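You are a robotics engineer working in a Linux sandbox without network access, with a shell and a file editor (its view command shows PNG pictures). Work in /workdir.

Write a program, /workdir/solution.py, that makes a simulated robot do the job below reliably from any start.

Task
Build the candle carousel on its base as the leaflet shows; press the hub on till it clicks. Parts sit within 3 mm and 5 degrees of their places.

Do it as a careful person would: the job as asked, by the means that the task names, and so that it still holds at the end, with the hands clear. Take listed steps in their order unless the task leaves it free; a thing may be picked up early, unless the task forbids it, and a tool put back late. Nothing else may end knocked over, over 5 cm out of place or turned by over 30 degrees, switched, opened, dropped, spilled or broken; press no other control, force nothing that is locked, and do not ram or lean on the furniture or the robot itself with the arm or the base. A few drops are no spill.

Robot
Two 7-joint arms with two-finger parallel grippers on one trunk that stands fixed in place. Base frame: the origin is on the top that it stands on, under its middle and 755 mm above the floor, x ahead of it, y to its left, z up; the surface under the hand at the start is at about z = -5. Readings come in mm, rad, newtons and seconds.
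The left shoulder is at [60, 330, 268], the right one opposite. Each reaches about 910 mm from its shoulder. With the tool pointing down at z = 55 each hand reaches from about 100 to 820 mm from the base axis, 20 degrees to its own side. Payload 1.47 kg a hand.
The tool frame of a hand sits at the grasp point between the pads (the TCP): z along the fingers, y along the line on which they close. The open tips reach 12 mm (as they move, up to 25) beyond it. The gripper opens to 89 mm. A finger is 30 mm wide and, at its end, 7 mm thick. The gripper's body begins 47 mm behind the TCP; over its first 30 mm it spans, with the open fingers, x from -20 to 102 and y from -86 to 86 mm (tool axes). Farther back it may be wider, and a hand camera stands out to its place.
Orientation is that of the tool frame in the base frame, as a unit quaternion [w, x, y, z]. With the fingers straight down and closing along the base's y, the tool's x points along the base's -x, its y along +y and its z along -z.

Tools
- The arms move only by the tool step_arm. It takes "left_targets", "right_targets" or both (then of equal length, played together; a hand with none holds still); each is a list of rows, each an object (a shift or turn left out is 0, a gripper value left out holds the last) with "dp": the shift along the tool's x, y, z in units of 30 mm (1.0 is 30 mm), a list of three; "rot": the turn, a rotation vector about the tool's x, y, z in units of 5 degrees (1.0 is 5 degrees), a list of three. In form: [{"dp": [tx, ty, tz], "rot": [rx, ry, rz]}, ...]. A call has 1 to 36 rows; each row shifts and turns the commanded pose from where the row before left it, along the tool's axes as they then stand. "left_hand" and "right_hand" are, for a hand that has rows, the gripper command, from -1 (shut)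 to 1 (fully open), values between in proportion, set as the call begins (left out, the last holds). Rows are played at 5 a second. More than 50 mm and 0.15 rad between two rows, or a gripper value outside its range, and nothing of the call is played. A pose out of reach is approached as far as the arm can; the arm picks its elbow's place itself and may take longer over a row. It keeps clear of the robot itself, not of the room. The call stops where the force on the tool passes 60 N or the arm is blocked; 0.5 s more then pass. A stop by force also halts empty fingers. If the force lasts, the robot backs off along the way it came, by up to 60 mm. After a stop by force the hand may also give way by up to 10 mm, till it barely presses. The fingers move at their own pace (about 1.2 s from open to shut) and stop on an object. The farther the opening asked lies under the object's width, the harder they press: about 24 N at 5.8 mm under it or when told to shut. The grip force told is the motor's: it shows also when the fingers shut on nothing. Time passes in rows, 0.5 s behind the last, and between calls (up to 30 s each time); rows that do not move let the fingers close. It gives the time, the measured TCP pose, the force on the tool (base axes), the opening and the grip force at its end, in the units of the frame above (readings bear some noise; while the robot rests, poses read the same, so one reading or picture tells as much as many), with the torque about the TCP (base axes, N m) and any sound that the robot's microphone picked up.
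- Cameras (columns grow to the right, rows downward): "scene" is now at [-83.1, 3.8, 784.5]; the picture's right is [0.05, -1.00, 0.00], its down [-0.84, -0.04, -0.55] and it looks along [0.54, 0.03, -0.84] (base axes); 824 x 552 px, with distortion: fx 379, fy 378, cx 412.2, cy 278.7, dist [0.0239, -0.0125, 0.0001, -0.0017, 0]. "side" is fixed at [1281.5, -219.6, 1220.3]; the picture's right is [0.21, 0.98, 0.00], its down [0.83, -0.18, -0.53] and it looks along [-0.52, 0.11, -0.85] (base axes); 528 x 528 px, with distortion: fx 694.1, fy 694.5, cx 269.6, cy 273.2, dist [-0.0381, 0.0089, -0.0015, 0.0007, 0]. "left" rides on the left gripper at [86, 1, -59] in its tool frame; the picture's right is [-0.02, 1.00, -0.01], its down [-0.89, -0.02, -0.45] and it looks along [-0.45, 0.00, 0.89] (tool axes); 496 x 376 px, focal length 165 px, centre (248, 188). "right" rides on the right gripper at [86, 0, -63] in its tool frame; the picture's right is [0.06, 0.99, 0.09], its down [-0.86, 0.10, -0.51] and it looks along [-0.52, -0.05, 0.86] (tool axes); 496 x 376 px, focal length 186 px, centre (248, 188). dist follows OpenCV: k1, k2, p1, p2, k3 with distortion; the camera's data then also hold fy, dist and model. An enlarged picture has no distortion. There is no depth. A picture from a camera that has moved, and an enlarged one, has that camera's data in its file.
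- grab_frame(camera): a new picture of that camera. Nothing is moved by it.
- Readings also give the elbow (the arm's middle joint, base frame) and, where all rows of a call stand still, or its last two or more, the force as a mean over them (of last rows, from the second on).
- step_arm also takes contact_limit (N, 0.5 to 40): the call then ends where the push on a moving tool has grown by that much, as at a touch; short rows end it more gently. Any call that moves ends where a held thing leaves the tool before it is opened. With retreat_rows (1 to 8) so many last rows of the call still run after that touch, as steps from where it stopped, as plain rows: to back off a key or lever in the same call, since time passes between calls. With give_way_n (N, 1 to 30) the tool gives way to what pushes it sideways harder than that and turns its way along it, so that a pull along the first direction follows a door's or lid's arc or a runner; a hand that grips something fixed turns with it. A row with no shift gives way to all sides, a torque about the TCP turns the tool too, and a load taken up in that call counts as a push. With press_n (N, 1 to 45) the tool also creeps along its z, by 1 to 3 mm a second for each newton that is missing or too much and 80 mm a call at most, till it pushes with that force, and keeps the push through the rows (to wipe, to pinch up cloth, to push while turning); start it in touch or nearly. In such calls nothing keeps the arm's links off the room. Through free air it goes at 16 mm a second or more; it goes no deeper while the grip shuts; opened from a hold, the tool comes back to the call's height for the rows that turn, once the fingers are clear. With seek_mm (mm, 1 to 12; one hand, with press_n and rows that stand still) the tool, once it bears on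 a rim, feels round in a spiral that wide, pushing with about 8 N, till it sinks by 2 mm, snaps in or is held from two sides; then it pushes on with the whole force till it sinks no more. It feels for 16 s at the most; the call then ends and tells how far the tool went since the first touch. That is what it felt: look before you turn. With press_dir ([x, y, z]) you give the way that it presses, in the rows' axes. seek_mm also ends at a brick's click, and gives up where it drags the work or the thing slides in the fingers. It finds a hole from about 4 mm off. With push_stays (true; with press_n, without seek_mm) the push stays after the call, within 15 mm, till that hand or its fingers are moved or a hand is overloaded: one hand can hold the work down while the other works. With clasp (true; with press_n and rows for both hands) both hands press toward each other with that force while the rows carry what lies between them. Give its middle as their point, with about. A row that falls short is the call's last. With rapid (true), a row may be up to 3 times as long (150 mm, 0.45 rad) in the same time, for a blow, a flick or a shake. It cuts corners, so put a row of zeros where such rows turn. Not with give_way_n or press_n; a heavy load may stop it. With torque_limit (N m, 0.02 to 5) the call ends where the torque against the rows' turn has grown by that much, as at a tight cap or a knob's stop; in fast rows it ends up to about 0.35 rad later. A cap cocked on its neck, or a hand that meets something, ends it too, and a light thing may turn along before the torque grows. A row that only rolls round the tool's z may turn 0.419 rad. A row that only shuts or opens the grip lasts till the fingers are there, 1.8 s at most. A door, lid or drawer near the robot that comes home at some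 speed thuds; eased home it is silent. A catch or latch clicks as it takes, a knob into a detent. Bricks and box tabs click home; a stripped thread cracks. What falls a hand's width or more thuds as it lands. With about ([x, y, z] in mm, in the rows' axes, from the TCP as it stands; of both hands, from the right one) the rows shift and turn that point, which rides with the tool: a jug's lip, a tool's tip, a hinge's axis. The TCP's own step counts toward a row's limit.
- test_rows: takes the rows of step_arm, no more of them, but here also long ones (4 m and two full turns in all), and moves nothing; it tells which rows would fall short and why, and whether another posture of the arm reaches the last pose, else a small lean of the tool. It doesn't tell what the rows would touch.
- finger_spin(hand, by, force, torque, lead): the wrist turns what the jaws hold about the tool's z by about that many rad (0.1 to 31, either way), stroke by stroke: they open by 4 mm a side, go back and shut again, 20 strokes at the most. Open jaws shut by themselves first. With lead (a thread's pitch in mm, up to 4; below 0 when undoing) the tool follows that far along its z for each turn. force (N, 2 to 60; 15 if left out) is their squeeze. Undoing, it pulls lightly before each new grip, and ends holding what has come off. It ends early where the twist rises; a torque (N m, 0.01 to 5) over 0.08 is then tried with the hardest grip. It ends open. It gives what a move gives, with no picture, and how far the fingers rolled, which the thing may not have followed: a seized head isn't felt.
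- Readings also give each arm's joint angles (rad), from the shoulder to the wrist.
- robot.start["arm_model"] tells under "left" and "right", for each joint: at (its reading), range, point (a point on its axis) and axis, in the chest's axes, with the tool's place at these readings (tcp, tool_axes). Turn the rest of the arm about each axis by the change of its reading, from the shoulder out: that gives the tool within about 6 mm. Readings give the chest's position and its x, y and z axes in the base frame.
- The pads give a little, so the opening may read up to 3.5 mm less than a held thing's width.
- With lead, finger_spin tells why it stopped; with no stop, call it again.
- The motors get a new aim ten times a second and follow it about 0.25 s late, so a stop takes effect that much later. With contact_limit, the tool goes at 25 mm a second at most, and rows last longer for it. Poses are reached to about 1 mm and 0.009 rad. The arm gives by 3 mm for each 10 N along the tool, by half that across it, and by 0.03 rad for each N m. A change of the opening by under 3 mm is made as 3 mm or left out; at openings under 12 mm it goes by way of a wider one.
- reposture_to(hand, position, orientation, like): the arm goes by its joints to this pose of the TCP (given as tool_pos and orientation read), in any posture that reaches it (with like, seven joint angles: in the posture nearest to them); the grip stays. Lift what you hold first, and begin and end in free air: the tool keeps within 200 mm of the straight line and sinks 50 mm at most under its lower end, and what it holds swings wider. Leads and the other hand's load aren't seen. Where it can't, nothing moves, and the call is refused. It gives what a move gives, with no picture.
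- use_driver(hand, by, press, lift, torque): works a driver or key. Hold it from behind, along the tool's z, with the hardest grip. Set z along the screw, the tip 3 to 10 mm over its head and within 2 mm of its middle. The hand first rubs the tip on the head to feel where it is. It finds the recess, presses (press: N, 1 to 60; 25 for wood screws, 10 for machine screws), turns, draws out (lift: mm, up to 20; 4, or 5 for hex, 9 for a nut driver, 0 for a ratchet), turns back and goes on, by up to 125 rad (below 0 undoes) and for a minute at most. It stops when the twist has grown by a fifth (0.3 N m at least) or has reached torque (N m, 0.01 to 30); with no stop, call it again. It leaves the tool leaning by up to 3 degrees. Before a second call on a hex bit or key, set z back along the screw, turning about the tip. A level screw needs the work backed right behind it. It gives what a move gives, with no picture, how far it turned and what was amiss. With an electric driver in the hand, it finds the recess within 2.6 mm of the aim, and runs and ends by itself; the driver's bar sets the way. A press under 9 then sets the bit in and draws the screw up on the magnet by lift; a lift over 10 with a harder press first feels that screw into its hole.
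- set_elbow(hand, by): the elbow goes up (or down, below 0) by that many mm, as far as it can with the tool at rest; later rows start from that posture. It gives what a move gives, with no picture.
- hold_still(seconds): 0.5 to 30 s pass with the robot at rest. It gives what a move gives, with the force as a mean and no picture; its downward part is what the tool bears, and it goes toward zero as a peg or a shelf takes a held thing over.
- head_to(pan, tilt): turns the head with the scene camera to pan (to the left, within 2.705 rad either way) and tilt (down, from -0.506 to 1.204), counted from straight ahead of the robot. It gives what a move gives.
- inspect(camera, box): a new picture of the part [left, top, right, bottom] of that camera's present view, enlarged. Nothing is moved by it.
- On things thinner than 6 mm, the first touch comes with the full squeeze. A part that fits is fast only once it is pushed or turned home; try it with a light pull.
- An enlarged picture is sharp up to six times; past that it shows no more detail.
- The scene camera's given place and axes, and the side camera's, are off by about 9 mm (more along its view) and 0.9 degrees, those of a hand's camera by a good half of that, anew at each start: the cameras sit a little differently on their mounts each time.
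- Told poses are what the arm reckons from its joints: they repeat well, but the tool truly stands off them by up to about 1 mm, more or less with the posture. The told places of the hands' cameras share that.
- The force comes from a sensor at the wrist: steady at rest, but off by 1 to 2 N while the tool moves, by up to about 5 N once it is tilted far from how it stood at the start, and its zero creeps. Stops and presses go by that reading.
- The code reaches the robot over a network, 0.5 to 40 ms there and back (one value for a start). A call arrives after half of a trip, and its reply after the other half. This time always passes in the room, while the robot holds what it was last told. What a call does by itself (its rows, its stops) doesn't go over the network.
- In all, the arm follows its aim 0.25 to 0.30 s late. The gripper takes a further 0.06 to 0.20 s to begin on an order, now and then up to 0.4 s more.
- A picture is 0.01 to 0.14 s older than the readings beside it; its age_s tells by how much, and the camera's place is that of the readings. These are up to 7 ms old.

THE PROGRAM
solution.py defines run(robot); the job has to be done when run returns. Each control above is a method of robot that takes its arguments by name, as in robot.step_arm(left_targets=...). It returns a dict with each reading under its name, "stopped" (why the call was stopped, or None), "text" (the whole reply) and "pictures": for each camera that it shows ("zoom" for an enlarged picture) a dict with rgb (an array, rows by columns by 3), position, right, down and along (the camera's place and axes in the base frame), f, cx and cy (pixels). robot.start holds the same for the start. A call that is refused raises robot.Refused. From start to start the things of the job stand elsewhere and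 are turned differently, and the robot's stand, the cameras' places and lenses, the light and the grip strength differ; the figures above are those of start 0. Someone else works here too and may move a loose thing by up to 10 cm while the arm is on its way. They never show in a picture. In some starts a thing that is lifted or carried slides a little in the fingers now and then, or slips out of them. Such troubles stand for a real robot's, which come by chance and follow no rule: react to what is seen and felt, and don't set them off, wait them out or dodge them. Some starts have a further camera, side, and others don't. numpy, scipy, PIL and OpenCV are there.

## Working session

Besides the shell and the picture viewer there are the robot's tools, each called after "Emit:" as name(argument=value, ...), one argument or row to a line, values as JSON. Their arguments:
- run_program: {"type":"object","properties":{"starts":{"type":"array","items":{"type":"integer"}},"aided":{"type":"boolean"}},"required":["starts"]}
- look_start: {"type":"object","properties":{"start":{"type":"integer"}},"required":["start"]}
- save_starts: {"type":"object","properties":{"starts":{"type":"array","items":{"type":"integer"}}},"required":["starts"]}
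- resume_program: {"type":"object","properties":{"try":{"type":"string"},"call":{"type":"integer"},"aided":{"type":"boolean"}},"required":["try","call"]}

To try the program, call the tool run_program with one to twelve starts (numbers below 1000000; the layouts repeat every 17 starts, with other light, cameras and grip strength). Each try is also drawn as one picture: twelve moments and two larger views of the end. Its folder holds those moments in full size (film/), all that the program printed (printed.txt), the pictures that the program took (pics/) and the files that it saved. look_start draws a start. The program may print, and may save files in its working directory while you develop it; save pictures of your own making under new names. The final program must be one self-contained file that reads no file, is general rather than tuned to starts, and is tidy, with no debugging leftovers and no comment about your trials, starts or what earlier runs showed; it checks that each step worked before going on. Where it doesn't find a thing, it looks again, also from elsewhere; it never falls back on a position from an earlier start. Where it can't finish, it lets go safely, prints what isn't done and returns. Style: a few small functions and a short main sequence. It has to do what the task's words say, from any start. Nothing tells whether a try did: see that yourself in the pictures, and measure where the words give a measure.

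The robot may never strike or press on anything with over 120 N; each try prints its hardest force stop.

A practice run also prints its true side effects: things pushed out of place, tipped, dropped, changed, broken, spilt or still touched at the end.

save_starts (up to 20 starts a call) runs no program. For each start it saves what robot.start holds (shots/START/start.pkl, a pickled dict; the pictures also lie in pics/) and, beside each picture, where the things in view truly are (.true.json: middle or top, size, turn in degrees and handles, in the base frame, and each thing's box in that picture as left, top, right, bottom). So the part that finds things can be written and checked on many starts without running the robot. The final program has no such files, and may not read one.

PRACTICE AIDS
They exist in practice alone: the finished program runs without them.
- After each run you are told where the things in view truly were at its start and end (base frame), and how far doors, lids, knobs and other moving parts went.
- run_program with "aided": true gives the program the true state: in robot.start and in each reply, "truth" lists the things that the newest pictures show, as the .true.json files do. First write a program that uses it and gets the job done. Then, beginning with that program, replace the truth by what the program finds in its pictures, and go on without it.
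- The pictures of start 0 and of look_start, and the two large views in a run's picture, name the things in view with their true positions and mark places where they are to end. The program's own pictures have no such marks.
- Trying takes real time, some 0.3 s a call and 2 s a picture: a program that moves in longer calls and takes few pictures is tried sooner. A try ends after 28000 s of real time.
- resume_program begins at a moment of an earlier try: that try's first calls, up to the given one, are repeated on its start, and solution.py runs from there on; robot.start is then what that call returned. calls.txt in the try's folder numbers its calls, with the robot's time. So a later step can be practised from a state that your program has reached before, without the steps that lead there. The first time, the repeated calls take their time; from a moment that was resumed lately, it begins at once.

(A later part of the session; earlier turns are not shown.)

```bash
cd /workdir/dev/src; cat a_*.py b_*.py
```

```text
"""Builds the candle carousel on its base, in the order of the leaflet.

Each part is a set of convex pieces. The same pieces are matched to the edges in the pictures and
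serve to keep the hands clear. Lengths are in mm and poses are 4 x 4 matrices in the base frame.
"""
import collections
import functools
import itertools

import cv2
import numpy as np
from numpy.linalg import inv, norm
from scipy.spatial import ConvexHull
from scipy.spatial.transform import Rotation


class Setback(Exception):
    """A step did not work; it may be tried again."""


class Astray(Setback):
    """The carousel has been moved."""


class Fallen(Setback):
    """A part has left the fingers."""


class Hopeless(Exception):
    """A step cannot be done."""


# ---------------------------------------------------------------- poses

STILL = np.eye(4)


def pose_of(position, rotation=STILL[:3, :3]):
    pose = np.eye(4)
    pose[:3, :3], pose[:3, 3] = rotation, position
    return pose


def shift(x=0.0, y=0.0, z=0.0):
    return pose_of((x, y, z))


def turn(axis, degrees):
    i, j = {'x': (1, 2), 'y': (2, 0), 'z': (0, 1)}[axis]
    pose, angle = np.eye(4), np.radians(degrees)
    pose[i, i] = pose[j, j] = np.cos(angle)
    pose[j, i], pose[i, j] = np.sin(angle), -np.sin(angle)
    return pose


def twist(step):
    """The pose for a shift and a rotation vector."""
    return pose_of(step[:3], Rotation.from_rotvec(step[3:]).as_matrix())


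def rotation_vector(pose):
    return Rotation.from_matrix(pose[..., :3, :3]).as_rotvec()


def place_points(pose, points):
    """Points given in a pose, or in each of several, as seen from outside."""
    origin = pose[:3, 3] if pose.ndim == 2 else pose[..., None, :3, 3]
    return np.asarray(points) @ pose[..., :3, :3].swapaxes(-1, -2) + origin


def unit(vectors):
    return vectors / (norm(vectors, axis=-1, keepdims=True) + 1e-12)


def degrees_between(a, b):
    return np.degrees(np.arccos(np.clip(unit(a) @ unit(b), -1, 1)))


def heading(vector):
    return np.degrees(np.arctan2(vector[1], vector[0]))


def wrap(angle, period=360):
    return (angle + period / 2) % period - period / 2


def distance(a, b):
    return norm(a[:3, 3] - b[:3, 3])


def tilt_of(pose):
    return degrees_between(pose[:3, 2], STILL[:3, 2])


# ---------------------------------------------------------------- shapes

def box(x0, x1, y0, y1, z0, z1):
    return np.array(list(itertools.product((x0, x1), (y0, y1), (z0, z1))), float)


def lathe(*profile, x=0.0, y=0.0):
    """Corners of a solid of revolution through the given (radius, height) pairs."""
    count = 4 * int(3 + 1.6 * np.sqrt(max(radius for radius, _ in profile)))
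    angles = np.arange(count) * 2 * np.pi / count
    return np.vstack([np.c_[x + radius * np.cos(angles), y + radius * np.sin(angles), np.full(count, z)]
                      for radius, z in profile])


def spot(radius, z, x=0.0, y=0.0):
    """A round mark on a level face, such as the mouth of a hole."""
    return lathe((radius, z - 0.02), (radius, z + 0.02), x=x, y=y)


BEVELS = unit(np.array([way for way in itertools.product((-1, 0, 1), repeat=3) if any(way)]))


def hull_of(corners):
    """Bounding planes and true edges (two ends, two faces) of the convex hull."""
    hull = ConvexHull(corners)
    planes, face = np.unique(hull.equations.round(6) + 0.0, axis=0, return_inverse=True)
    edges = [(*np.delete(triangle, k), face[i], face[j]) for i, triangle in enumerate(hull.simplices)
             for k, j in enumerate(hull.neighbors[i]) if face[i] < face[j]]
    edges = np.array(edges)
    bevels = np.c_[BEVELS, -(corners @ BEVELS.T).max(0)]
    return np.vstack([planes, bevels]), corners[edges[:, :2]], edges[:, 2:]


def along_edges(ends, step):
    """Evenly spread points on the edges, with the edge of each."""
    lengths = norm(ends[:, 1] - ends[:, 0], axis=1)
    passed = np.cumsum(lengths)
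    marks = np.arange(step / 2, passed[-1], step)
    edge = np.searchsorted(passed, marks)
    share = ((passed[edge] - marks) / lengths[edge])[:, None]
    return ends[edge, 0] * share + ends[edge, 1] * (1 - share), edge


class Shape:
    """Convex pieces, each given as (colour, corners)."""

    def __init__(self, *pieces):
        planes, ends, faces = zip(*(hull_of(corners) for _, corners in pieces))
        self.first = np.cumsum([0] + [len(p) for p in planes[:-1]])
        self.planes, self.ends = np.vstack(planes), np.vstack(ends)
        self.faces = np.vstack([f + first for f, first in zip(faces, self.first)])
        self.piece = np.repeat(np.arange(len(pieces)), [len(e) for e in ends])
        self.pieces, self.colours = pieces, np.array([colour for colour, _ in pieces])
        self.corners = np.vstack([corners for _, corners in pieces])
        self.middle = (self.corners.min(0) + self.corners.max(0)) / 2
        self.radius = norm(self.corners - self.middle, axis=1).max()

    def skin(self):
        points = np.vstack([self.corners, along_edges(self.ends, 2.0)[0]])
        return points[np.unique((points * 6 / self.radius).round(), axis=0, return_index=True)[1]]

    def holes(self):
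        return Shape(*(piece for piece in self.pieces if piece[0] == 'hole'))

    def heights(self, points):
        return points @ self.planes[:, :3].T + self.planes[:, 3]

    def gaps(self, points):
        """How far each point is at least from the shape; below zero inside it."""
        return np.maximum.reduceat(self.heights(points), self.first, axis=1).min(1)

    def crossed(self, eye, points, beyond=1.0):
        """For each point and piece: does the line of sight pass through the piece?"""
        at_eye = self.heights(eye) + 0.3
        slope = self.heights(points) + 0.3 - at_eye + 1e-9
        meet = -at_eye / slope
        enter = np.maximum.reduceat(np.where(slope < 0, meet, 0), self.first, axis=1)
        leave = np.minimum.reduceat(np.where(slope > 0, meet, beyond), self.first, axis=1)
        return enter < np.minimum(leave, beyond)

    def outline(self, eye, step):
        """Points of the visible outline, with their outward directions and colours."""
        facing = self.heights(eye) > 0
        rim = np.flatnonzero(facing[self.faces[:, 0]] != facing[self.faces[:, 1]])
        points, edge = along_edges(self.ends[rim], step)
        edge = rim[edge]
        outward = unit(np.cross(self.ends[edge, 1] - self.ends[edge, 0], points - eye))
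        bisector = self.planes[self.faces[edge], :3].sum(1)
        outward *= np.sign((outward * bisector).sum(1))[:, None]
        colours = self.colours[self.piece[edge]]
        blends = self.crossed(eye, points + outward, 9.0) & (colours[:, None] == self.colours)
        seen = ~self.crossed(eye, points).any(1) & ~blends.any(1)
        return points[seen], outward[seen], colours[seen]


class Balls:
    """A part of the robot, as a cluster of balls."""

    def __init__(self, centres, radii):
        self.centres, self.radii = centres, radii

    def hides(self, eye, points):
        apart = norm(self.centres - eye, axis=1) > self.radii + 10
        centres, radii = self.centres[apart] - eye, self.radii[apart]
        ahead = unit(points - eye) @ centres.T
        nearest = np.clip(ahead, 0, norm(points - eye, axis=1)[:, None])
        return ((centres ** 2).sum(1) - 2 * nearest * ahead + nearest ** 2 < radii ** 2).any(1)


def string_of_balls(start, end, radius, pitch=0.8):
    """Rows of centre and radius."""
    count = 1 + int(np.ceil(norm(np.subtract(end, start)) / radius / pitch))
    return np.c_[np.linspace(start, end, count), np.full(count, radius)]


def stem_roll(degrees):
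    """A turn of a vane about its stem."""
    return shift(z=6) @ turn('x', degrees) @ shift(z=-6)


def vane_blade():
    half = [(38, 8), (92, 26), (100, 18)]
    flat = [(x, side * y, z) for x, y in half for side in (-1, 1) for z in (4.75, 7.25)]
    return place_points(stem_roll(30), flat)


def easel_rib(y):
    return np.array([(x, y + side, z) for x, z in ((88, 3), (-69, 3), (-17, 190)) for side in (-1.5, 1.5)])


MAT_THICKNESS, VANE_SAG = 12, 2.5
SHAPES = {
    'base': Shape(('brown', lathe((98, 8), (100, 10), (100, 28), (98, 30))),
                  ('brass', lathe((16, 30), (16, 32.5))),
                  ('brass', lathe((4, 32.5), (4, 47), (3, 48))),
                  *[('hole', spot(4.8, 30, x=x)) for x in (-70, 70)],
                  *[('hole', spot(19.8, 30, y=y)) for y in (-74.2, 74.2)]),
    'turntable': Shape(('white', lathe((49.3, 0), (50, 0.7), (50, 11.3), (49.3, 12))),
                       ('wood', lathe((9, 12), (9, 89))),
                       ('brass', lathe((4, 89), (4, 135), (3, 136))),
                       ('hole', spot(4.8, 12, x=34))),
    'snowman': Shape(('wood', lathe((3.8, 0), (4.5, 0.7), (4.5, 11))),
                     ('white', lathe((8, 11), (11.7, 14.5), (13.5, 20), (13.5, 23), (12, 28), (8.3, 32))),
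                     ('white', lathe((8, 32), (10, 38), (10.4, 42), (9.5, 46), (7.5, 49))),
                     ('black', lathe((10.3, 49), (10.3, 51.5))),
                     ('black', lathe((7, 51.5), (7, 63)))),
    'fir': Shape(('wood', lathe((3.8, 0), (4.5, 0.7), (4.5, 11))),
                 ('brown', lathe((10.5, 11), (10.5, 23))),
                 ('green', lathe((14, 23), (7, 39))),
                 ('green', lathe((12, 39), (5.7, 54))),
                 ('green', lathe((9, 54), (0.4, 73)))),
    'tealight': Shape(('metal', lathe((18.3, 0), (19, 0.7), (19, 21.5))), ('white', spot(18.7, 21.5))),
    'post': Shape(('wood', lathe((3.8, 0), (4.5, 0.7), (4.5, 12))),
                  ('red', lathe((7.3, 12), (8, 12.7), (8, 111.3), (7.3, 112))),
                  ('wood', lathe((4.5, 112), (4.5, 123.3), (3.8, 124)))),
    'beam': Shape(('brown', box(-85, 85, -12, 12, 0, 12)),
                  *[('hole', spot(5.15 if x else 4.5, z, x=x)) for x in (-70, 0, 70) for z in (0, 12)]),
    'hub': Shape(('red', lathe((36.3, 0), (37, 0.7), (37, 15.3), (36.3, 16))),
                 ('brass', lathe((8.5, 16), (8.5, 36), (0.6, 50))),
                 *[('hole', place_points(turn('z', angle), box(19.3, 30.7, -3.7, 3.7, z - 0.02, z + 0.02)))
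                   for angle in range(0, 360, 60) for z in (0, 16)]),
    'vane': Shape(('wood', box(-7, 40, -5.9, 5.9, 0, 11.8)), ('wood', vane_blade()),
                  ('wood', box(-5.4, 5.4, -3.4, 3.4, -14, 0))),
    'holder': Shape(('grey', box(-14, 14, -14, 14, 0, 16)), ('hole', spot(5, 16))),
    'bump': Shape(('grey', lathe((20, 0), (20, 16)))),
    'trestles': Shape(('grey', box(-55, 55, -25, 25, -8, 0))),
    'mat': Shape(('mat', box(-450, 450, -140, 140, -MAT_THICKNESS, 0))),
    'easel': Shape(('card', place_points(shift(96) @ turn('y', -30), box(-4, 0, -213, 213, 2, 299))),
                   ('card', box(-98, 96, -210, 210, 0, 3)), *[('card', easel_rib(y)) for y in (-138, 138)]),
    'trunk': Shape(('dark', lathe((65, -10), (65, 330), x=-15)), ('dark', lathe((60, 330), (60, 900), x=-55)),
                   *[('dark', lathe((60, -10), (60, 170), x=60, y=y)) for y in (-330, 330)]),
}

SHAPES['pegless vane'] = Shape(*SHAPES['vane'].pieces[:2])

# The ways each kind lies on a level top and propped on something, as (pitch, roll).
RESTS = {'turntable': [(0, 0), (110, 0)], 'snowman': [(0, 0), (96, 0)], 'fir': [(0, 0), (97, 0)],
         'tealight': [(0, 0), (90, 0), (180, 0)], 'post': [(0, 0), (90, 0)], 'beam': [(0, 0), (0, 90)],
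         'hub': [(0, 0), (137, 0)], 'vane': [(11, -30), (0, -58), (-8, -79), (-8, 98), (0, 134), (0, 163)]}
PROPPED = {'tealight': [(35, 0)], 'hub': [(90, 0)], 'vane': [(3, 0), (0, -20)]}
# The turn about its axis after which a kind looks the same; 0 for the round ones.
PERIODS = {'base': 180, 'mat': 180, 'beam': 180, 'hub': 60, 'holder': 90, 'snowman': 0, 'fir': 0,
           'tealight': 0, 'post': 0}

# The steps of the leaflet: the kind of part, what takes it, and its seats there.
LEAFLET = [('turntable', 'base', [shift(z=32.5)]),
           ('snowman', 'turntable', [shift(34, 0, 1)]),
           ('fir', 'turntable', [shift(-34, 0, 1)]),
           ('tealight', 'base', [shift(0, y, 18) for y in (-74.2, 74.2)]),
           ('post', 'base', [shift(x, 0, 18) for x in (-70, 70)]),
           ('beam', 'base', [shift(z=130)]),
           ('hub', 'turntable', [shift(z=120.5)]),
           ('vane', 'hub', [turn('z', angle) @ shift(25, 0, 16) for angle in range(0, 360, 60)])]
PARTS = {kind: len(seats) for kind, _, seats in LEAFLET}
ROTOR = 'turntable', 'snowman', 'fir', 'hub', 'vane'
# How far above its seat each kind begins to enter.
ENTRIES = {'turntable': 16, 'snowman': 11, 'fir': 11, 'tealight': 12, 'post': 12, 'beam': 39, 'hub': 16, 'vane': 14}
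```

```bash
cd /workdir/dev/src; cat c_*.py d_*.py
```

```text
# ---------------------------------------------------------------- pictures

class Thing:
    """Something in the room, as far as it is known."""

    def __init__(self, kind, pose, shape=None):
        self.kind, self.pose, self.shape = kind, pose, shape or SHAPES[kind]
        self.score, self.failures, self.parent, self.seat = 0.0, 0, None, None

    def copy(self, pose=None):
        return Thing(self.kind, self.pose if pose is None else pose, self.shape)

    def holes(self):
        return Thing(self.kind, self.pose, self.shape.holes)

    @property
    def middle(self):
        return place_points(self.pose, self.shape.middle)

    def local(self, points):
        return (points - self.pose[:3, 3]) @ self.pose[:3, :3]

    def hides(self, eye, points):
        rays = points - eye
        share = np.clip((rays @ (self.middle - eye)) / (rays ** 2).sum(1), 0, 1)
        hidden = norm(eye + share[:, None] * rays - self.middle, axis=1) < self.shape.radius
        if hidden.any():
            hidden[hidden] = self.shape.crossed(self.local(eye), self.local(points[hidden])).any(1)
        return hidden


ANY = -999, 999
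COLOURS = {  # ranges of hue (degrees), saturation and brightness
    'brown': ((14, 44), (0.42, 1), (0.12, 0.78)), 'brass': ((-5, 50), (0.6, 1), (0.2, 1)),
    'wood': ((22, 52), (0.27, 0.82), (0.3, 1)), 'red': ((-20, 21), (0.5, 1), (0.22, 1)),
    'green': ((100, 145), (0.52, 1), (0.14, 0.65)), 'mat': ((100, 165), (0.2, 0.8), (0.1, 0.6)),
    'white': (ANY, (0, 0.28), (0.3, 1)), 'grey': (ANY, (0, 0.34), (0.12, 0.85)),
    'black': (ANY, (0, 0.5), (0, 0.3)), 'card': (ANY, (0, 0.36), (0.25, 1)),
}


def likeness(rgb, colour):
    """How well each pixel suits the colour, from 0 to 1."""
    hue, saturation, brightness = cv2.split(cv2.cvtColor(rgb / np.float32(255), cv2.COLOR_RGB2HSV))
    result = 1.0
    for value, (low, high), fade in zip((wrap(hue - 120) + 120, saturation, brightness), COLOURS[colour],
                                        (12, 0.1, 0.1)):
        result = result * np.clip(1 + np.minimum(value - low, high - value) / fade, 0, 1)
    return result


def edge_value(step, inner=None, outer=None):
    """What an edge counts for, given how well its two sides suit the colour expected inside."""
    value = step ** 2 / (step ** 2 + 14 ** 2)
    return value if inner is None else value * (0.12 + 0.88 * inner) * (1 - 0.35 * outer)


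def sample(image, pixels):
    return cv2.remap(image, pixels.astype(np.float32), None, cv2.INTER_LINEAR, borderMode=cv2.BORDER_REPLICATE)


class View:
    """A picture with its camera, and the parts of the robot that stand before it."""

    def __init__(self, rgb, pose, focal, centre, blockers=()):
        self.rgb, self.pose, self.focal, self.centre = rgb, pose, focal, np.array(centre)
        self.blockers = list(blockers)
        self.size = np.array(rgb.shape[1::-1])
        self.levels = {}

    @property
    def eye(self):
        return self.pose[:3, 3]

    def project(self, points):
        seen = (points - self.eye) @ self.pose[:3, :3]
        return self.centre + self.focal * seen[..., :2] / np.maximum(seen[..., 2:], 1)

    def shows(self, points, border=3):
        pixels = self.project(points)
        return ((pixels > border) & (pixels < self.size - 1 - border)).all(-1)

    def level(self, blur):
        """The blurred picture and its edge tensor, scaled to read the height of a step."""
        if blur not in self.levels:
            smooth = cv2.GaussianBlur(self.rgb.astype(np.float32), (0, 0), blur)
            gain = np.hypot(blur, 1.0) * 0.31
            dx, dy = cv2.Sobel(smooth, -1, 1, 0, scale=gain), cv2.Sobel(smooth, -1, 0, 1, scale=gain)
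            self.levels[blur] = smooth, np.dstack([(dx * dx - dy * dy).sum(2), 2 * (dx * dy).sum(2)])
        return self.levels[blur]


def view_of(picture, blockers=()):
    axes = Rotation.from_matrix(np.c_[picture['right'], picture['down'], picture['along']]).as_matrix()
    centre = picture['cx'] - 0.5, picture['cy'] - 0.5
    return View(picture['rgb'], pose_of(picture['position'], axes), picture['f'], centre, blockers)


def floor_grid(floor, low, high, pixel):
    x, y = np.meshgrid(np.arange(low[0], high[0], pixel), np.arange(high[1], low[1], -pixel))
    return np.dstack([x, y, np.full(x.shape, floor)])


def from_above(views, floor, low, high, pixel):
    """Pictures from one camera place, redrawn as one that looks straight down on the floor."""
    eye, ground = views[0].eye, floor_grid(floor, low, high, pixel)
    rgb, best = np.zeros(ground.shape, np.uint8), np.full(ground.shape[:2], -np.inf)
    for view in views:
        pixels = view.project(ground)
        inside = np.minimum(np.minimum(pixels, view.size - pixels).min(2), 3) + view.focal * 1e-4
        blur = 0.4 * pixel * view.focal / norm(np.r_[(low + high) / 2, floor] - eye)
        better = inside > best
        rgb[better], best[better] = sample(cv2.GaussianBlur(view.rgb, (0, 0), blur), pixels)[better], inside[better]
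    centre = (eye[0] - low[0]) / pixel, (high[1] - eye[1]) / pixel
    return View(rgb, pose_of(eye) @ turn('x', 180), (eye[2] - floor) / pixel, centre, views[0].blockers)


# ---------------------------------------------------------------- matching shapes to edges

BLURS = 0.8, 1.5, 3.0


class Match:
    """The edges of a view that lie across the outline of a thing, up to reach (mm) from it."""

    def __init__(self, thing, view, reach, others):
        step = max(thing.shape.radius / 40, 1.0, 2 * norm(thing.middle - view.eye) / view.focal)
        points, outward, colours = thing.shape.outline(thing.local(view.eye), step)
        points, outward = place_points(thing.pose, points), outward @ thing.pose[:3, :3].T
        seen = view.shows(points)
        for other in [*others, *view.blockers]:
            if other is not thing:
                seen[seen] = ~other.hides(view.eye, points[seen])
        self.share = seen.mean() if len(seen) else 0.0
        self.view, self.points, self.colours = view, points[seen], colours[seen]
        self.normals = unit(outward[seen] @ view.pose[:3, :2])
        depth = np.median((self.points - view.eye) @ view.pose[:3, 2]) if seen.any() else np.inf
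        self.spread = max(0.8, reach * view.focal / depth / 2)
        self.offsets = np.linspace(-3, 3, 33) * self.spread
        self.strength = self.edges() if seen.any() else np.zeros((0, len(self.offsets)))

    def edges(self):
        blur = min(BLURS, key=lambda value: abs(value - self.spread / 4))
        smooth, tensor = self.view.level(blur)
        normals = self.normals[:, None]
        pixels = self.view.project(self.points)[:, None] + self.offsets[:, None] * normals
        doubled = np.dstack([normals[..., 0] ** 2 - normals[..., 1] ** 2, 2 * normals[..., 0] * normals[..., 1]])
        step = np.sqrt(np.maximum((sample(tensor, pixels) * doubled).sum(2), 0))
        peak = np.zeros(step.shape, bool)
        peak[:, 1:-1] = (step[:, 1:-1] > step[:, :-2]) & (step[:, 1:-1] >= step[:, 2:])
        inner, outer = (sample(smooth, pixels + side * (1 + 1.5 * blur) * normals) for side in (-1, 1))
        for colour in set(self.colours):
            rows = self.colours == colour
            sides = [likeness(side[rows], colour) for side in (inner, outer) if colour in COLOURS]
            step[rows] = edge_value(step[rows], *sides)
        return step * peak

    def pull(self, moved):
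        """For outline points moved by so many pixels: how far to their edges, and how surely."""
        weights = self.strength * np.exp(-0.5 * ((self.offsets - moved[:, None]) / self.spread) ** 2)
        sure = weights.max(1, initial=0)
        weights = weights ** 2
        return (weights @ self.offsets) / (weights.sum(1) + 1e-12) - moved, sure

    def sure(self):
        return self.pull(np.zeros(len(self.points)))[1]

    def slopes(self, frame):
        """How the outline moves in the picture with a small twist in the given frame."""
        view = self.view
        seen = (self.points - view.eye) @ view.pose[:3, :3]
        lean = (self.normals * seen[:, :2]).sum(1) / seen[:, 2]
        across = (np.c_[self.normals, -lean] * view.focal / seen[:, 2:]) @ view.pose[:3, :3].T
        return np.c_[across @ frame[:3, :3], np.cross(self.points - frame[:3, 3], across) @ frame[:3, :3]]


def leeway(mm, degrees):
    """Expected errors of a pose, for three shifts and three turns."""
    return np.maximum(np.r_[np.broadcast_to(mm, 3), np.radians(np.broadcast_to(degrees, 3))], 1e-5)


def fit(things, views, errors, reach, others=(), frame=None, mount_errors=leeway(0, 0)):
    """Moves the things as one body till their outlines lie on the edges of the views.

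    With mount_errors the cameras are corrected too, all alike; that correction is returned.
    """
    frame = pose_of(things[0].middle) if frame is None else frame
    scale, total = np.r_[errors, mount_errors], np.zeros(12)
    poses, cameras = [thing.pose for thing in things], [view.pose for view in views]
    for factor in 0.6 ** np.arange(max(3, 1 + int(np.log(reach / 0.3) / 0.51))):
        matches = [Match(thing, view, reach * factor, [*things, *others]) for view in views for thing in things]
        slopes = [np.c_[match.slopes(frame), -match.slopes(match.view.pose)] * scale for match in matches]
        step = np.zeros(12)
        for _ in range(4):
            normal, right = np.eye(12), -(total + step)
            for match, slope in zip(matches, slopes):
                way, sure = match.pull(slope @ step)
                weighted = slope.T * sure / (2 * match.spread) ** 2
                normal, right = normal + weighted @ slope, right + weighted @ way
            step += np.linalg.solve(normal, right)
        total += step
        motion, mount = frame @ twist((total * scale)[:6]) @ inv(frame), twist((total * scale)[6:])
        for thing, pose in zip(things, poses):
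            thing.pose = motion @ pose
        for view, pose in zip(views, cameras):
            view.pose = pose @ mount
    return mount


def support(things, views, others, reach):
    """How much of the outlines lies on edges, less what wrong outlines would find by chance."""
    return sum((Match(thing, view, reach, others).sure() - 0.3).sum() for thing in things for view in views)


def agreement(thing, views, others=(), reach=0.8):
    """How well the views bear out the thing, from 0 to 1."""
    matches = [Match(thing, view, reach, others) for view in views]
    sure = np.concatenate([match.sure() for match in matches])
    share = max(match.share for match in matches)
    return sure.mean() * min(1.0, share / 0.4) if len(sure) else 0.0


# ---------------------------------------------------------------- searching a picture

DIRECTIONS = 16


class Chart:
    """A view from above, with maps of where it shows edges that the known things do not account for."""

    def __init__(self, views, floor, low, high, known=(), slack=3.0):
        self.floor, self.low, self.high, self.slack = floor, np.array(low, float), np.array(high, float), slack
        self.view = view = from_above(views, floor, self.low, self.high, slack / 2)
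        ground = floor_grid(floor, self.low, self.high, 2 * slack)
        points = ground.reshape(-1, 3)
        shown = np.any([source.shows(points) for source in views], 0)
        screens = [thing for thing in known if thing.kind == 'easel']
        for screen in view.blockers + screens:
            shown[shown] = ~screen.hides(view.eye, points[shown])
        self.open = cv2.resize(shown.reshape(ground.shape[:2]).astype(np.uint8), view.size)
        for thing in known:
            if thing not in screens:
                blot_out(self.open, view.project(Match(thing, view, 1, known).points), 2)
        self.maps = {}

    def edge_maps(self, colour):
        if colour not in self.maps:
            smooth, tensor = self.view.level(BLURS[0])
            suits = likeness(smooth, colour) if colour in COLOURS else None
            layers = []
            for angle in np.arange(DIRECTIONS) * 2 * np.pi / DIRECTIONS:
                step = np.sqrt(np.maximum(tensor @ np.float32([np.cos(2 * angle), np.sin(2 * angle)]), 0))
                sides = [cv2.warpAffine(suits, np.c_[np.eye(2), [way * np.cos(angle), way * np.sin(angle)]],
                                        self.view.size) for way in (1.6, -1.6) if suits is not None]
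                near = cv2.dilate(edge_value(step, *sides) * self.open, np.ones((3, 3), np.uint8))
                layers.append(np.pad(cv2.blur(near, (3, 3))[1:-1, 1:-1] * 255, 1).astype(np.uint8))
            self.maps[colour] = np.array(layers)
        return self.maps[colour]

    def scores(self, kind, rest, xs, ys):
        """How well the outline of the kind, lying so, meets the edges at each grid point."""
        view, rest = self.view, shift(z=self.floor) @ rest
        eye = place_points(inv(shift(xs.mean(), ys.mean()) @ rest), view.eye)
        points, outward, colours = rough_outline(kind, *np.round(6 * unit(eye - SHAPES[kind].middle)))
        points, outward = place_points(rest, points), outward @ rest[:3, :3].T
        scale = view.focal / np.maximum(view.eye[2] - points[:, 2:], 20)
        columns = view.centre[0] + scale * (points[:, :1] + xs - view.eye[0])
        rows = view.centre[1] - scale * (points[:, 1:2] + ys - view.eye[1])
        columns, rows = (np.clip(a + 0.5, 0, n - 1).astype(np.int32) for a, n in zip((columns, rows), view.size))
        layer = np.round(np.arctan2(-outward[:, 1], outward[:, 0]) * DIRECTIONS / 2 / np.pi).astype(np.int32)
        rows = (layer[:, None] % DIRECTIONS * view.size[1] + rows) * view.size[0]
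        total = sum(self.edge_maps(colour).take(rows[colours == colour, None, :] + columns[colours == colour, :, None])
                    .sum(0, np.uint16) for colour in set(colours))
        return total / (255 * len(points))

    def search(self, kind, count, centre, reach, anyhow=False):
        """The likeliest poses of the kind within reach of the centre; no more than four at any one place."""
        step, found, chosen = self.slack, [], []
        side = min(50 * step, (self.view.eye[2] - self.floor) / 3)
        for x, y in itertools.product(*(np.arange(a, b, side) for a, b in zip(self.low, self.high))):
            if norm(centre[:2] - (x + side / 2, y + side / 2)) > reach + 0.7 * side:
                continue
            xs, ys = x + np.arange(0, side, step), y + np.arange(0, side, step)
            for ways in rest_poses(kind, self.slack, anyhow):
                scores = np.array([self.scores(kind, way, xs, ys) for way in ways])
                best = scores.max(0)
                for i, j in zip(*np.nonzero((best == cv2.dilate(best, np.ones((9, 9)))) & (best > 0.2))):
                    found.append((best[i, j], shift(xs[i], ys[j], self.floor) @ ways[scores[:, i, j].argmax()]))
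        for _, pose in sorted(found, key=lambda item: -item[0])[:10 * count]:
            thing = Thing(kind, pose)
            if len(chosen) < count and sum(norm(thing.middle - other.middle) < 6 * step for other in chosen) < 4:
                chosen.append(thing)
        return chosen


def blot_out(mask, pixels, radius):
    for pixel in pixels.round().astype(int):
        cv2.circle(mask, pixel.tolist(), radius, 0, -1)


@functools.cache
def rough_outline(kind, *direction):
    shape = SHAPES[kind]
    eye = shape.middle + unit(np.array(direction) + 0.01) * (500 + shape.radius)
    outline = shape.outline(eye, shape.radius / 40)
    chosen = np.linspace(0, len(outline[0]) - 1, 48).astype(int)
    return [values[chosen] for values in outline]


def resting(kind, pitch, roll):
    """The pose of the kind lying so on the level z = 0, with its middle over the origin."""
    shape, rest = SHAPES[kind], turn('y', pitch) @ turn('x', roll)
    x, y, _ = place_points(rest, shape.middle)
    return shift(-x, -y, -place_points(rest, shape.corners)[:, 2].min()) @ rest


@functools.cache
def rest_poses(kind, slack, anyhow):
    """For each way the kind lies as a rule, or can lean anyhow, its poses all round."""
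    ways = RESTS.get(kind, [(0, 0)]) + PROPPED.get(kind, [])
    if anyhow:
        ways = itertools.product(*((range(-60, 61, 20), range(-60, 91, 30)) if kind in ('vane', 'beam')
                                   else (range(0, 181, 18), [0])))
    step = min(30, np.degrees(3 * slack / SHAPES[kind].radius))
    return [[turn('z', yaw) @ resting(kind, pitch, roll)
             for yaw in np.arange(0, (360 if pitch % 180 or roll else PERIODS.get(kind, 360)) + 0.1, step)]
            for pitch, roll in ways]


def settle(thing, views, others, reach=5):
    """Fits a thing that rests on something. Only a vane leans freely; the rest mostly stand or lie."""
    lean = 12 if thing.kind == 'vane' else 9 if tilt_of(thing.pose) > 4 else 1 if thing.kind in PARTS else 0
    fit([thing], views, leeway((reach, reach, 0.8 * reach), (lean, lean, 15)), reach, others)
    if PERIODS.get(thing.kind) == 0:
        axis = thing.pose[:3, 2]
        thing.pose = pose_of(thing.pose[:3, 3]) @ turn('z', heading(axis)) @ turn('y', tilt_of(thing.pose))
    thing.score = agreement(thing, views, others)
    return thing.score


def pick_out(candidates, view, others, least):
    """The candidates that the view bears out, the best first; no edge counts for two things."""
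    def pixels_of(thing):
        return view.project(Match(thing, view, 1, others).points)

    unclaimed, chosen = np.ones(view.rgb.shape[:2], np.uint8), []
    for thing in others:
        if thing.kind in PARTS or thing.kind == 'holder':
            blot_out(unclaimed, pixels_of(thing), 2)
    for thing in sorted(candidates, key=lambda candidate: -settle(candidate, [view], others)):
        if thing.score > least:
            pixels = pixels_of(thing)
            thing.score *= unclaimed[tuple(pixels.round().astype(int).T[::-1])].mean()
        if thing.score > least:
            chosen.append(thing)
            blot_out(unclaimed, pixels, 2)
    return sorted(chosen, key=lambda thing: -thing.score)
```

```bash
cd /workdir/dev/src; cat e_*.py f_*.py
```

```text
# ---------------------------------------------------------------- the robot

OPEN = 89
PARKED = np.array([0.7, -0.3, -0.5, 0.9, 0.0, 1.2, 0.0])
LONGEST_LEG = np.array([0.9, 0.9, 1.2, 1.0, 1.6, 1.6, 3.0])
# The links as (link, from, to, radius), measured from the shoulder with all joints at zero.
LINKS = [(0, (0, 0, 0), (0, -28, 0), 48), (1, (0, 0, 0), (0, 78, 0), 48), (1, (0, 78, 0), (0, 65, 115), 54),
         (1, (0, 65, 115), (0, 0, 150), 49), (2, (0, 0, 150), (0, 0, 215), 46), (2, (0, 0, 215), (52, 0, 293), 48),
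         (3, (52, -65, 293), (52, 65, 293), 48), (3, (15, 0, 340), (-25, 0, 430), 75),
         (4, (-25, 0, 430), (-25, 0, 520), 46), (4, (-25, 0, 520), (-25, -55, 590), 42),
         (5, (-25, -55, 635), (-25, 30, 635), 46), (5, (-25, 0, 635), (-101, 0, 625), 46),
         (5, (-101, 0, 625), (-101, 0, 690), 44)]
# The gripper's body and camera as (from, to, radius) in the tool frame.
BODY = [((-7, -40, -60), (-7, 40, -60), 15), ((16, -40, -60), (16, 40, -60), 15), ((3, -27, -82), (3, 27, -82), 30),
        ((2, -18, -112), (2, 18, -112), 35), ((0, -10, -148), (0, 10, -148), 41),
        ((-45, -6, -95), (-45, 6, -95), 18), ((-45, -6, -112), (-45, 6, -112), 18),
        ((-40, 0, -168), (-42, 0, -168), 17), ((93, 0, -80), (93, 0, -84), 23), ((40, 0, -125), (90, 0, -100), 15)]


def finger_tip(gap):
    """How far the finger tips reach beyond the TCP."""
    return np.sqrt(55 ** 2 - (gap / 2 - 8.2) ** 2) - 29.4


@functools.cache
def gripper_balls(gap):
    tip, inner = finger_tip(gap), gap / 2
    joint, knuckle = (0, inner + 12, tip - 46), (0, 53 + 0.36 * gap, -38 - 0.3 * gap)
    finger = [((-12, inner + 3.5, tip - back), (12, inner + 3.5, tip - back), 3.5) for back in (3.5, 9, 17, 26, 36)]
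    finger += [((0, inner + 6, tip - 15), joint, 8), (joint, knuckle, 10), (knuckle, (0, 40, -80), 11)]
    balls = np.vstack([string_of_balls(*row, 1.2) for row in finger])
    return np.vstack([balls, balls * (1, -1, 1, 1), *(string_of_balls(*row) for row in BODY)])


class Camera:
    """Where a camera sits on what carries it; how that differs from what is told, and how far the carrier is off."""

    def __init__(self, name, picture, carrier=STILL):
        self.name, self.whole, self.mount, self.bias = name, view_of(picture), STILL, np.zeros(3)
        self.offset = inv(carrier) @ self.whole.pose

    def box_round(self, carrier, point, radius):
        """The part of the picture that shows so much round the point."""
        view = self.whole
        view.pose = carrier @ self.offset @ self.mount
        depth = max((point - view.eye) @ view.pose[:3, 2], 1)
        half = view.size * np.clip(radius * view.focal / depth / view.size[1], 1 / 12, 1 / 2)
        centre = np.clip(view.project(point), half, view.size - half)
        return np.r_[centre - half, centre + half].round().astype(int).tolist()


class Arm:
    """One arm: its geometry, its latest readings and what it holds."""

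    def __init__(self, robot, side):
        start, model = robot.start, robot.start['arm_model'][side]
        chest = pose_of(start['chest position'], np.transpose(start['chest axes']))
        self.robot, self.side = robot, side
        self.load, self.grip, self.hold, self.clicked, self.bumps = None, None, None, False, 0
        self.pivots, self.axes = place_points(chest, model['point']), unit(model['axis'] @ chest[:3, :3].T)
        self.at, self.limits = np.array(model['at']), np.transpose(model['range'])
        self.tool = chest @ pose_of(model['tcp'], np.transpose(model['tool_axes']))
        self.screws = np.zeros((7, 4, 4))
        self.screws[:, :3, :3] = np.cross(np.eye(3), self.axes[:, None])
        self.screws[:, :3, 3] = np.cross(self.pivots, self.axes)
        straight = inv(self.frames(np.zeros(7))) @ pose_of(self.shoulder)
        strings = [(link, string_of_balls(*place_points(straight[link], [a, b]), r)) for link, a, b, r in LINKS]
        self.link_of = np.concatenate([[link] * len(balls) for link, balls in strings])
        self.link_balls = np.vstack([balls for _, balls in strings])
        self.camera = Camera(side, start['pictures'][side], self.told_pose(start))
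        self.note(start)

    @property
    def shoulder(self):
        return self.pivots[0]

    @property
    def parked(self):
        return abs(self.joints - PARKED)[:4].max() < 0.25

    def frames(self, joints):
        """How each link has moved from where the model has it."""
        angles = (joints - self.at)[..., None, None]
        steps = STILL + np.sin(angles) * self.screws + (1 - np.cos(angles)) * (self.screws @ self.screws)
        return np.stack(list(itertools.accumulate(np.moveaxis(steps, -3, 0), np.matmul)), -3)

    def tool_at(self, joints):
        return self.frames(joints)[..., 6, :, :] @ self.tool

    def links_at(self, joints):
        frames = self.frames(joints)[..., self.link_of, :, :]
        return place_points(frames, self.link_balls[:, None, :3])[..., 0, :], self.link_balls[:, 3]

    def hand_at(self, poses, gap=None):
        balls = gripper_balls(round(self.gap if gap is None else gap))
        return place_points(poses, balls[:, :3]), balls[:, 3]

    def balls(self):
        return Balls(*map(np.concatenate, zip(self.links_at(self.joints), self.hand_at(self.pose))))

    def first_guess(self, poses, swing):
        """Rough joint angles for tool poses, with the elbow swung out by so much."""
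        wrists = place_points(poses, [(0, 0, -200)])[:, 0] - self.shoulder
        joints = np.tile([0, 0.3, swing, 1.6, 0, 1.3, 0], (len(poses), 1))
        joints[:, 0] = np.arctan2(wrists[:, 1], wrists[:, 0]) * self.axes[0, 2] - 0.7 * swing
        relative = inv(self.tool_at(joints)) @ poses
        roll = np.arctan2(relative[:, 1, 0] - relative[:, 0, 1], relative[:, 0, 0] + relative[:, 1, 1])
        joints[:, 6] = roll * (self.axes[6] @ self.tool[:3, 2])
        return joints

    def solve(self, poses, joints):
        """Joint angles for tool poses, found from the given ones, and which of them reach."""
        joints, busy = joints.copy(), np.ones(len(poses), bool)
        for _ in range(16):
            if not busy.any():
                break
            frames = self.frames(joints[busy])
            tools = frames[:, 6] @ self.tool
            axes = (frames[..., :3, :3] @ self.axes[..., None])[..., 0]
            levers = tools[:, None, :3, 3] - place_points(frames, self.pivots[:, None])[..., 0, :]
            slopes = np.dstack([np.cross(axes, levers) / 300, axes])
            slopes[:, 2] = 0
            error = np.c_[(poses[busy] - tools)[:, :3, 3] / 300, rotation_vector(poses[busy] @ inv(tools))]
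            step = (slopes @ np.linalg.solve(slopes.swapaxes(1, 2) @ slopes + 1e-3 * np.eye(6), error[..., None]))
            joints[busy] += (step / np.maximum(1, 1.5 * abs(step).max(1, keepdims=True)))[..., 0]
            busy[busy] = abs(error).max(1) > 0.005
        within = ((joints > self.limits[0] + 0.08) & (joints < self.limits[1] - 0.08)).all(1)
        return joints, ~busy & within & (joints[:, 3] > 0.6) & (abs(joints[:, 4]) < 2.2)

    def told_pose(self, reply):
        w, x, y, z = reply[f'{self.side}_orientation']
        return pose_of(reply[f'{self.side}_tool_pos'], Rotation.from_quat([x, y, z, w]).as_matrix())

    def note(self, reply):
        """Takes in the readings of a reply; returns why the call was stopped, if it was."""
        self.pose = pose_of(self.camera.bias) @ self.told_pose(reply)
        self.joints, self.gap = np.array(reply[f'{self.side}_joint angles']), reply[f'{self.side}_finger_gap']
        self.clicked |= any(sound in reply.get('text', '').partition('heard')[2] for sound in ('snap', 'click'))
        self.bumps += 'blocked' in (reply.get('stopped') or '')
        if self.load:
            self.load.pose = self.pose @ inv(self.hold)
        return reply.get('stopped')

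    def step(self, rows, **options):
        return self.note(self.robot.step_arm(**{f'{self.side}_targets': rows}, **options))

    def rest(self):
        self.note(self.robot.hold_still(seconds=0.5))

    def set_gap(self, gap):
        self.step([{}], **{f'{self.side}_hand': float(np.clip(2 * gap / OPEN - 1, -1, 1))})

    def glide(self, target, pace=20.0, **options):
        """Moves the tool straight to the target, pace mm a row; returns why it stopped short, if it did."""
        way, swing = (target - self.pose)[:3, 3], rotation_vector(inv(self.pose) @ target)
        count = int(np.ceil(max(norm(way) / pace, norm(swing) / 0.08, 1)))
        axes = self.pose[:3, :3] @ Rotation.from_rotvec(np.outer(np.arange(count) / count, swing)).as_matrix()
        rows = [{'dp': dp.tolist(), 'rot': (np.degrees(swing) / count / 5).tolist()} for dp in way @ axes / count / 30]
        stops = (self.step(rows[first:first + 36], **options) for first in range(0, count, 36))
        return next(filter(None, stops), None)

    def reposture(self, pose, joints):
        x, y, z, w = Rotation.from_matrix(pose[:3, :3]).as_quat().tolist()
        return self.note(self.robot.reposture_to(hand=self.side, position=(pose[:3, 3] - self.camera.bias).tolist(),
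                                                 orientation=[w, x, y, z], like=joints.tolist()))

    def swing(self, joints, target=None):
        """Turns the joints evenly to these angles, leg by leg, and ends exactly at the target."""
        legs = int(np.ceil(max(1, *abs(joints - self.joints) / LONGEST_LEG)))
        path = np.linspace(self.joints, joints, 5 * legs + 1)[1:]
        poses = self.tool_at(path)
        if target is not None:
            poses[-1] = target
        for angles, leg in zip(path[4::5], np.split(poses, legs)):
            try:
                stopped = self.reposture(leg[-1], angles)
            except self.robot.Refused:
                stopped = next(filter(None, map(self.glide, leg)), None)
            if stopped or distance(self.pose, leg[-1]) > 15:
                raise Setback(stopped or f'the {self.side} arm has not got where it should')


# ---------------------------------------------------------------- moving clear of things

FAR = 40.0
# How much more room is left while the cameras are not yet set right.
WARY = 20.0
SWINGS = 0.0, -0.6, 0.6, -1.1


class Shop:
    """The robot and what it knows of its surroundings."""

    def __init__(self, robot):
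        self.robot, self.arms = robot, [Arm(robot, side) for side in ('right', 'left')]
        self.things, self.built, self.uneven, self.head = [], [], [], None
        self.floor, self.wary, self.dice = 7.0, WARY, np.random.default_rng(0)

    def whim(self, part):
        """A cost by chance, so that what has failed with a part is not tried in just the same way again."""
        return self.dice.uniform(0, 1.5 * np.clip(part.failures - 1, 0, 3))

    def the(self, kind):
        return next(thing for thing in self.things if thing.kind == kind and (kind not in PARTS or thing in self.built))

    def loose(self, kind):
        return [thing for thing in self.things if thing.kind == kind and thing not in self.built]

    def besides(self, *things):
        return [thing for thing in self.things if thing not in things]

    def arms_by_distance(self, thing):
        return sorted(self.arms, key=lambda arm: norm(arm.shoulder - thing.middle))

    def floor_at(self, point):
        mat = self.the('mat')
        on_mat = mat.shape.gaps(mat.local(np.array([[*point[:2], self.floor - 1]])))[0] < 0
        return self.floor if on_mat else self.floor - MAT_THICKNESS

    def gaps(self, centres, radii, things):
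        """For each cluster of balls, how far it stays from the table, from the trunk and from each thing."""
        lows = centres[..., 2] - radii
        columns = [lows.min(1) - (self.floor - MAT_THICKNESS)]
        for thing in [Thing('trunk', STILL), *things]:
            top = place_points(thing.pose, thing.shape.corners)[:, 2].max()
            rows, balls = np.nonzero(lows < top + FAR)
            close = norm(centres[rows, balls] - thing.middle, axis=1) - radii[balls] < thing.shape.radius + FAR / 2
            rows, balls, column = rows[close], balls[close], np.full(len(centres), FAR)
            for part in np.array_split(np.arange(len(rows)), 1 + len(rows) // 8000):
                gaps = thing.shape.gaps(thing.local(centres[rows[part], balls[part]])) - radii[balls[part]]
                np.minimum.at(column, rows[part], gaps)
            columns.append(column)
        return np.array(columns).T


def crowding(gaps, least, fade):
    """What it costs to come so near to things; endless where a gap is under the least."""
    return np.where(gaps.min(1) < least, np.inf, 3 * np.exp(-gaps / fade).sum(1))


def strain(shop, arm, joints, reached):
    """What each posture costs for being near a limit, stretched out or close to something."""
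    cost, ok = np.full(len(joints), np.inf), joints[reached]
    tall = [thing for thing in shop.things if thing is not arm.load and thing.kind not in ('mat', 'holder')]
    limits = np.c_[0.6 - ok[:, 3], ok[:, 3] - 3, -abs(ok[:, 5]), 1.5 * (abs(ok[:, 6]) - 3)]
    margin = shop.wary / 2 + 5 * min(arm.bumps, 3)
    cost[reached] = (2.5 * crowding(shop.gaps(*arm.links_at(ok), tall) - margin, -margin, 8)
                     + 3 * np.exp(limits / 0.15).sum(1) + 0.5 * abs(ok[:, 2]))
    return cost


def postures(shop, arm, poses):
    """The easiest joint angles for each tool pose, and their cost."""
    joints, cost = np.zeros((len(poses), 7)), np.full(len(poses), np.inf)
    for swing in SWINGS:
        rows = np.flatnonzero(cost > 0.5 * abs(swing) + 0.2)
        if len(rows):
            found, reached = arm.solve(poses[rows], arm.first_guess(poses[rows], swing))
            costs = strain(shop, arm, found, reached)
            better = costs < cost[rows]
            joints[rows[better]], cost[rows[better]] = found[better], costs[better]
    return joints, cost


def gaps_along(shop, arm, path, swell=0.0):
    """For each posture, how far the arm stays from the table and from each thing, with hand and load so much bigger."""
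    tools = arm.tool_at(path)
    clusters = [arm.links_at(path), arm.hand_at(tools)]
    if arm.load:
        skin = arm.load.shape.skin
        clusters.append((place_points(tools @ inv(arm.hold), skin), np.full(len(skin), 1.0)))
    centres, radii = zip(*clusters)
    return shop.gaps(np.hstack(centres), np.r_[radii[0], np.concatenate(radii[1:]) + swell], shop.besides(arm.load))


def leg_cost(shop, arm, start, end, usual):
    """The cost of turning the joints evenly, and how much nearer than usual that comes to a thing."""
    path = np.linspace(start, end, 5 + int(norm((end - start) * (55, 55, 30, 40, 12, 20, 8))))
    gaps = gaps_along(shop, arm, path)[1:]
    steps = norm(np.diff(arm.tool_at(path)[:, :3, 3], axis=0), axis=1) + 1
    squeeze = (np.minimum(usual, FAR / 2) - gaps).max()
    return steps @ np.exp(-np.maximum(gaps, 0) / 9).sum(1) / 4 + steps.sum() / 150 + max(0, squeeze), squeeze, gaps.min(0)


def postures_near(arm, joints):
    """Postures to go by: with the hand straight up, tipped back at the shoulder, and swung to either side."""
    tools = np.array([shift(z=rise) for rise in (50, 110, 180)]) @ arm.tool_at(joints)
    raised, reached = arm.solve(tools, np.tile(joints, (len(tools), 1)))
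    return [*raised[reached], *(joints + np.pad([(0, -0.2), (0, -0.55), (0.25, -0.2), (-0.25, -0.2)], ((0, 0), (0, 5))))]


def leg_ends(shop, arm, start, end):
    """Postures that divide a way into legs. The hand strays on a long leg, so near things they are short."""
    length, middle = (abs(end - start) / LONGEST_LEG).max(), (start + end) / 2
    if length < 0.2 or length < 1 and gaps_along(shop, arm, np.linspace(start, end, 13), 100 * length).min() > 0:
        return [end]
    return leg_ends(shop, arm, start, middle) + leg_ends(shop, arm, middle, end)


def travel(shop, arm, joints, target=None):
    """Takes the arm to a posture, by way of higher ones where things are near."""
    if joints is not PARKED:
        park(shop, *(other for other in shop.arms if other is not arm))
    usual = gaps_along(shop, arm, np.array([arm.joints, joints])).min(0)
    stops = [arm.joints, joints]
    leg = functools.cache(lambda a, b: leg_cost(shop, arm, stops[a], stops[b], usual))
    routes = [(0, 1)]
    if leg(0, 1)[1] > 1:
        firsts, lasts = (postures_near(arm, stop) for stop in stops)
        stops += firsts + lasts
        ways = [()] + [(index,) for index in range(2, len(stops))]
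        routes = [(0, *a, *b, 1) for a in ways[:1 + len(firsts)] for b in [(), *ways[1 + len(firsts):]]]
    route = min(routes, key=lambda one: sum(1 + leg(*pair)[0] for pair in itertools.pairwise(one)))
    if any((leg(*pair)[2] < np.minimum(usual - 3, 2)).any() for pair in itertools.pairwise(route)):
        raise Setback(f'there is no clear way for the {arm.side} arm')
    for a, b in itertools.pairwise(route):
        for end in leg_ends(shop, arm, stops[a], stops[b]):
            arm.swing(end, target if end is joints else None)


def park(shop, *arms):
    for arm in arms:
        if not arm.parked:
            travel(shop, arm, PARKED)
```

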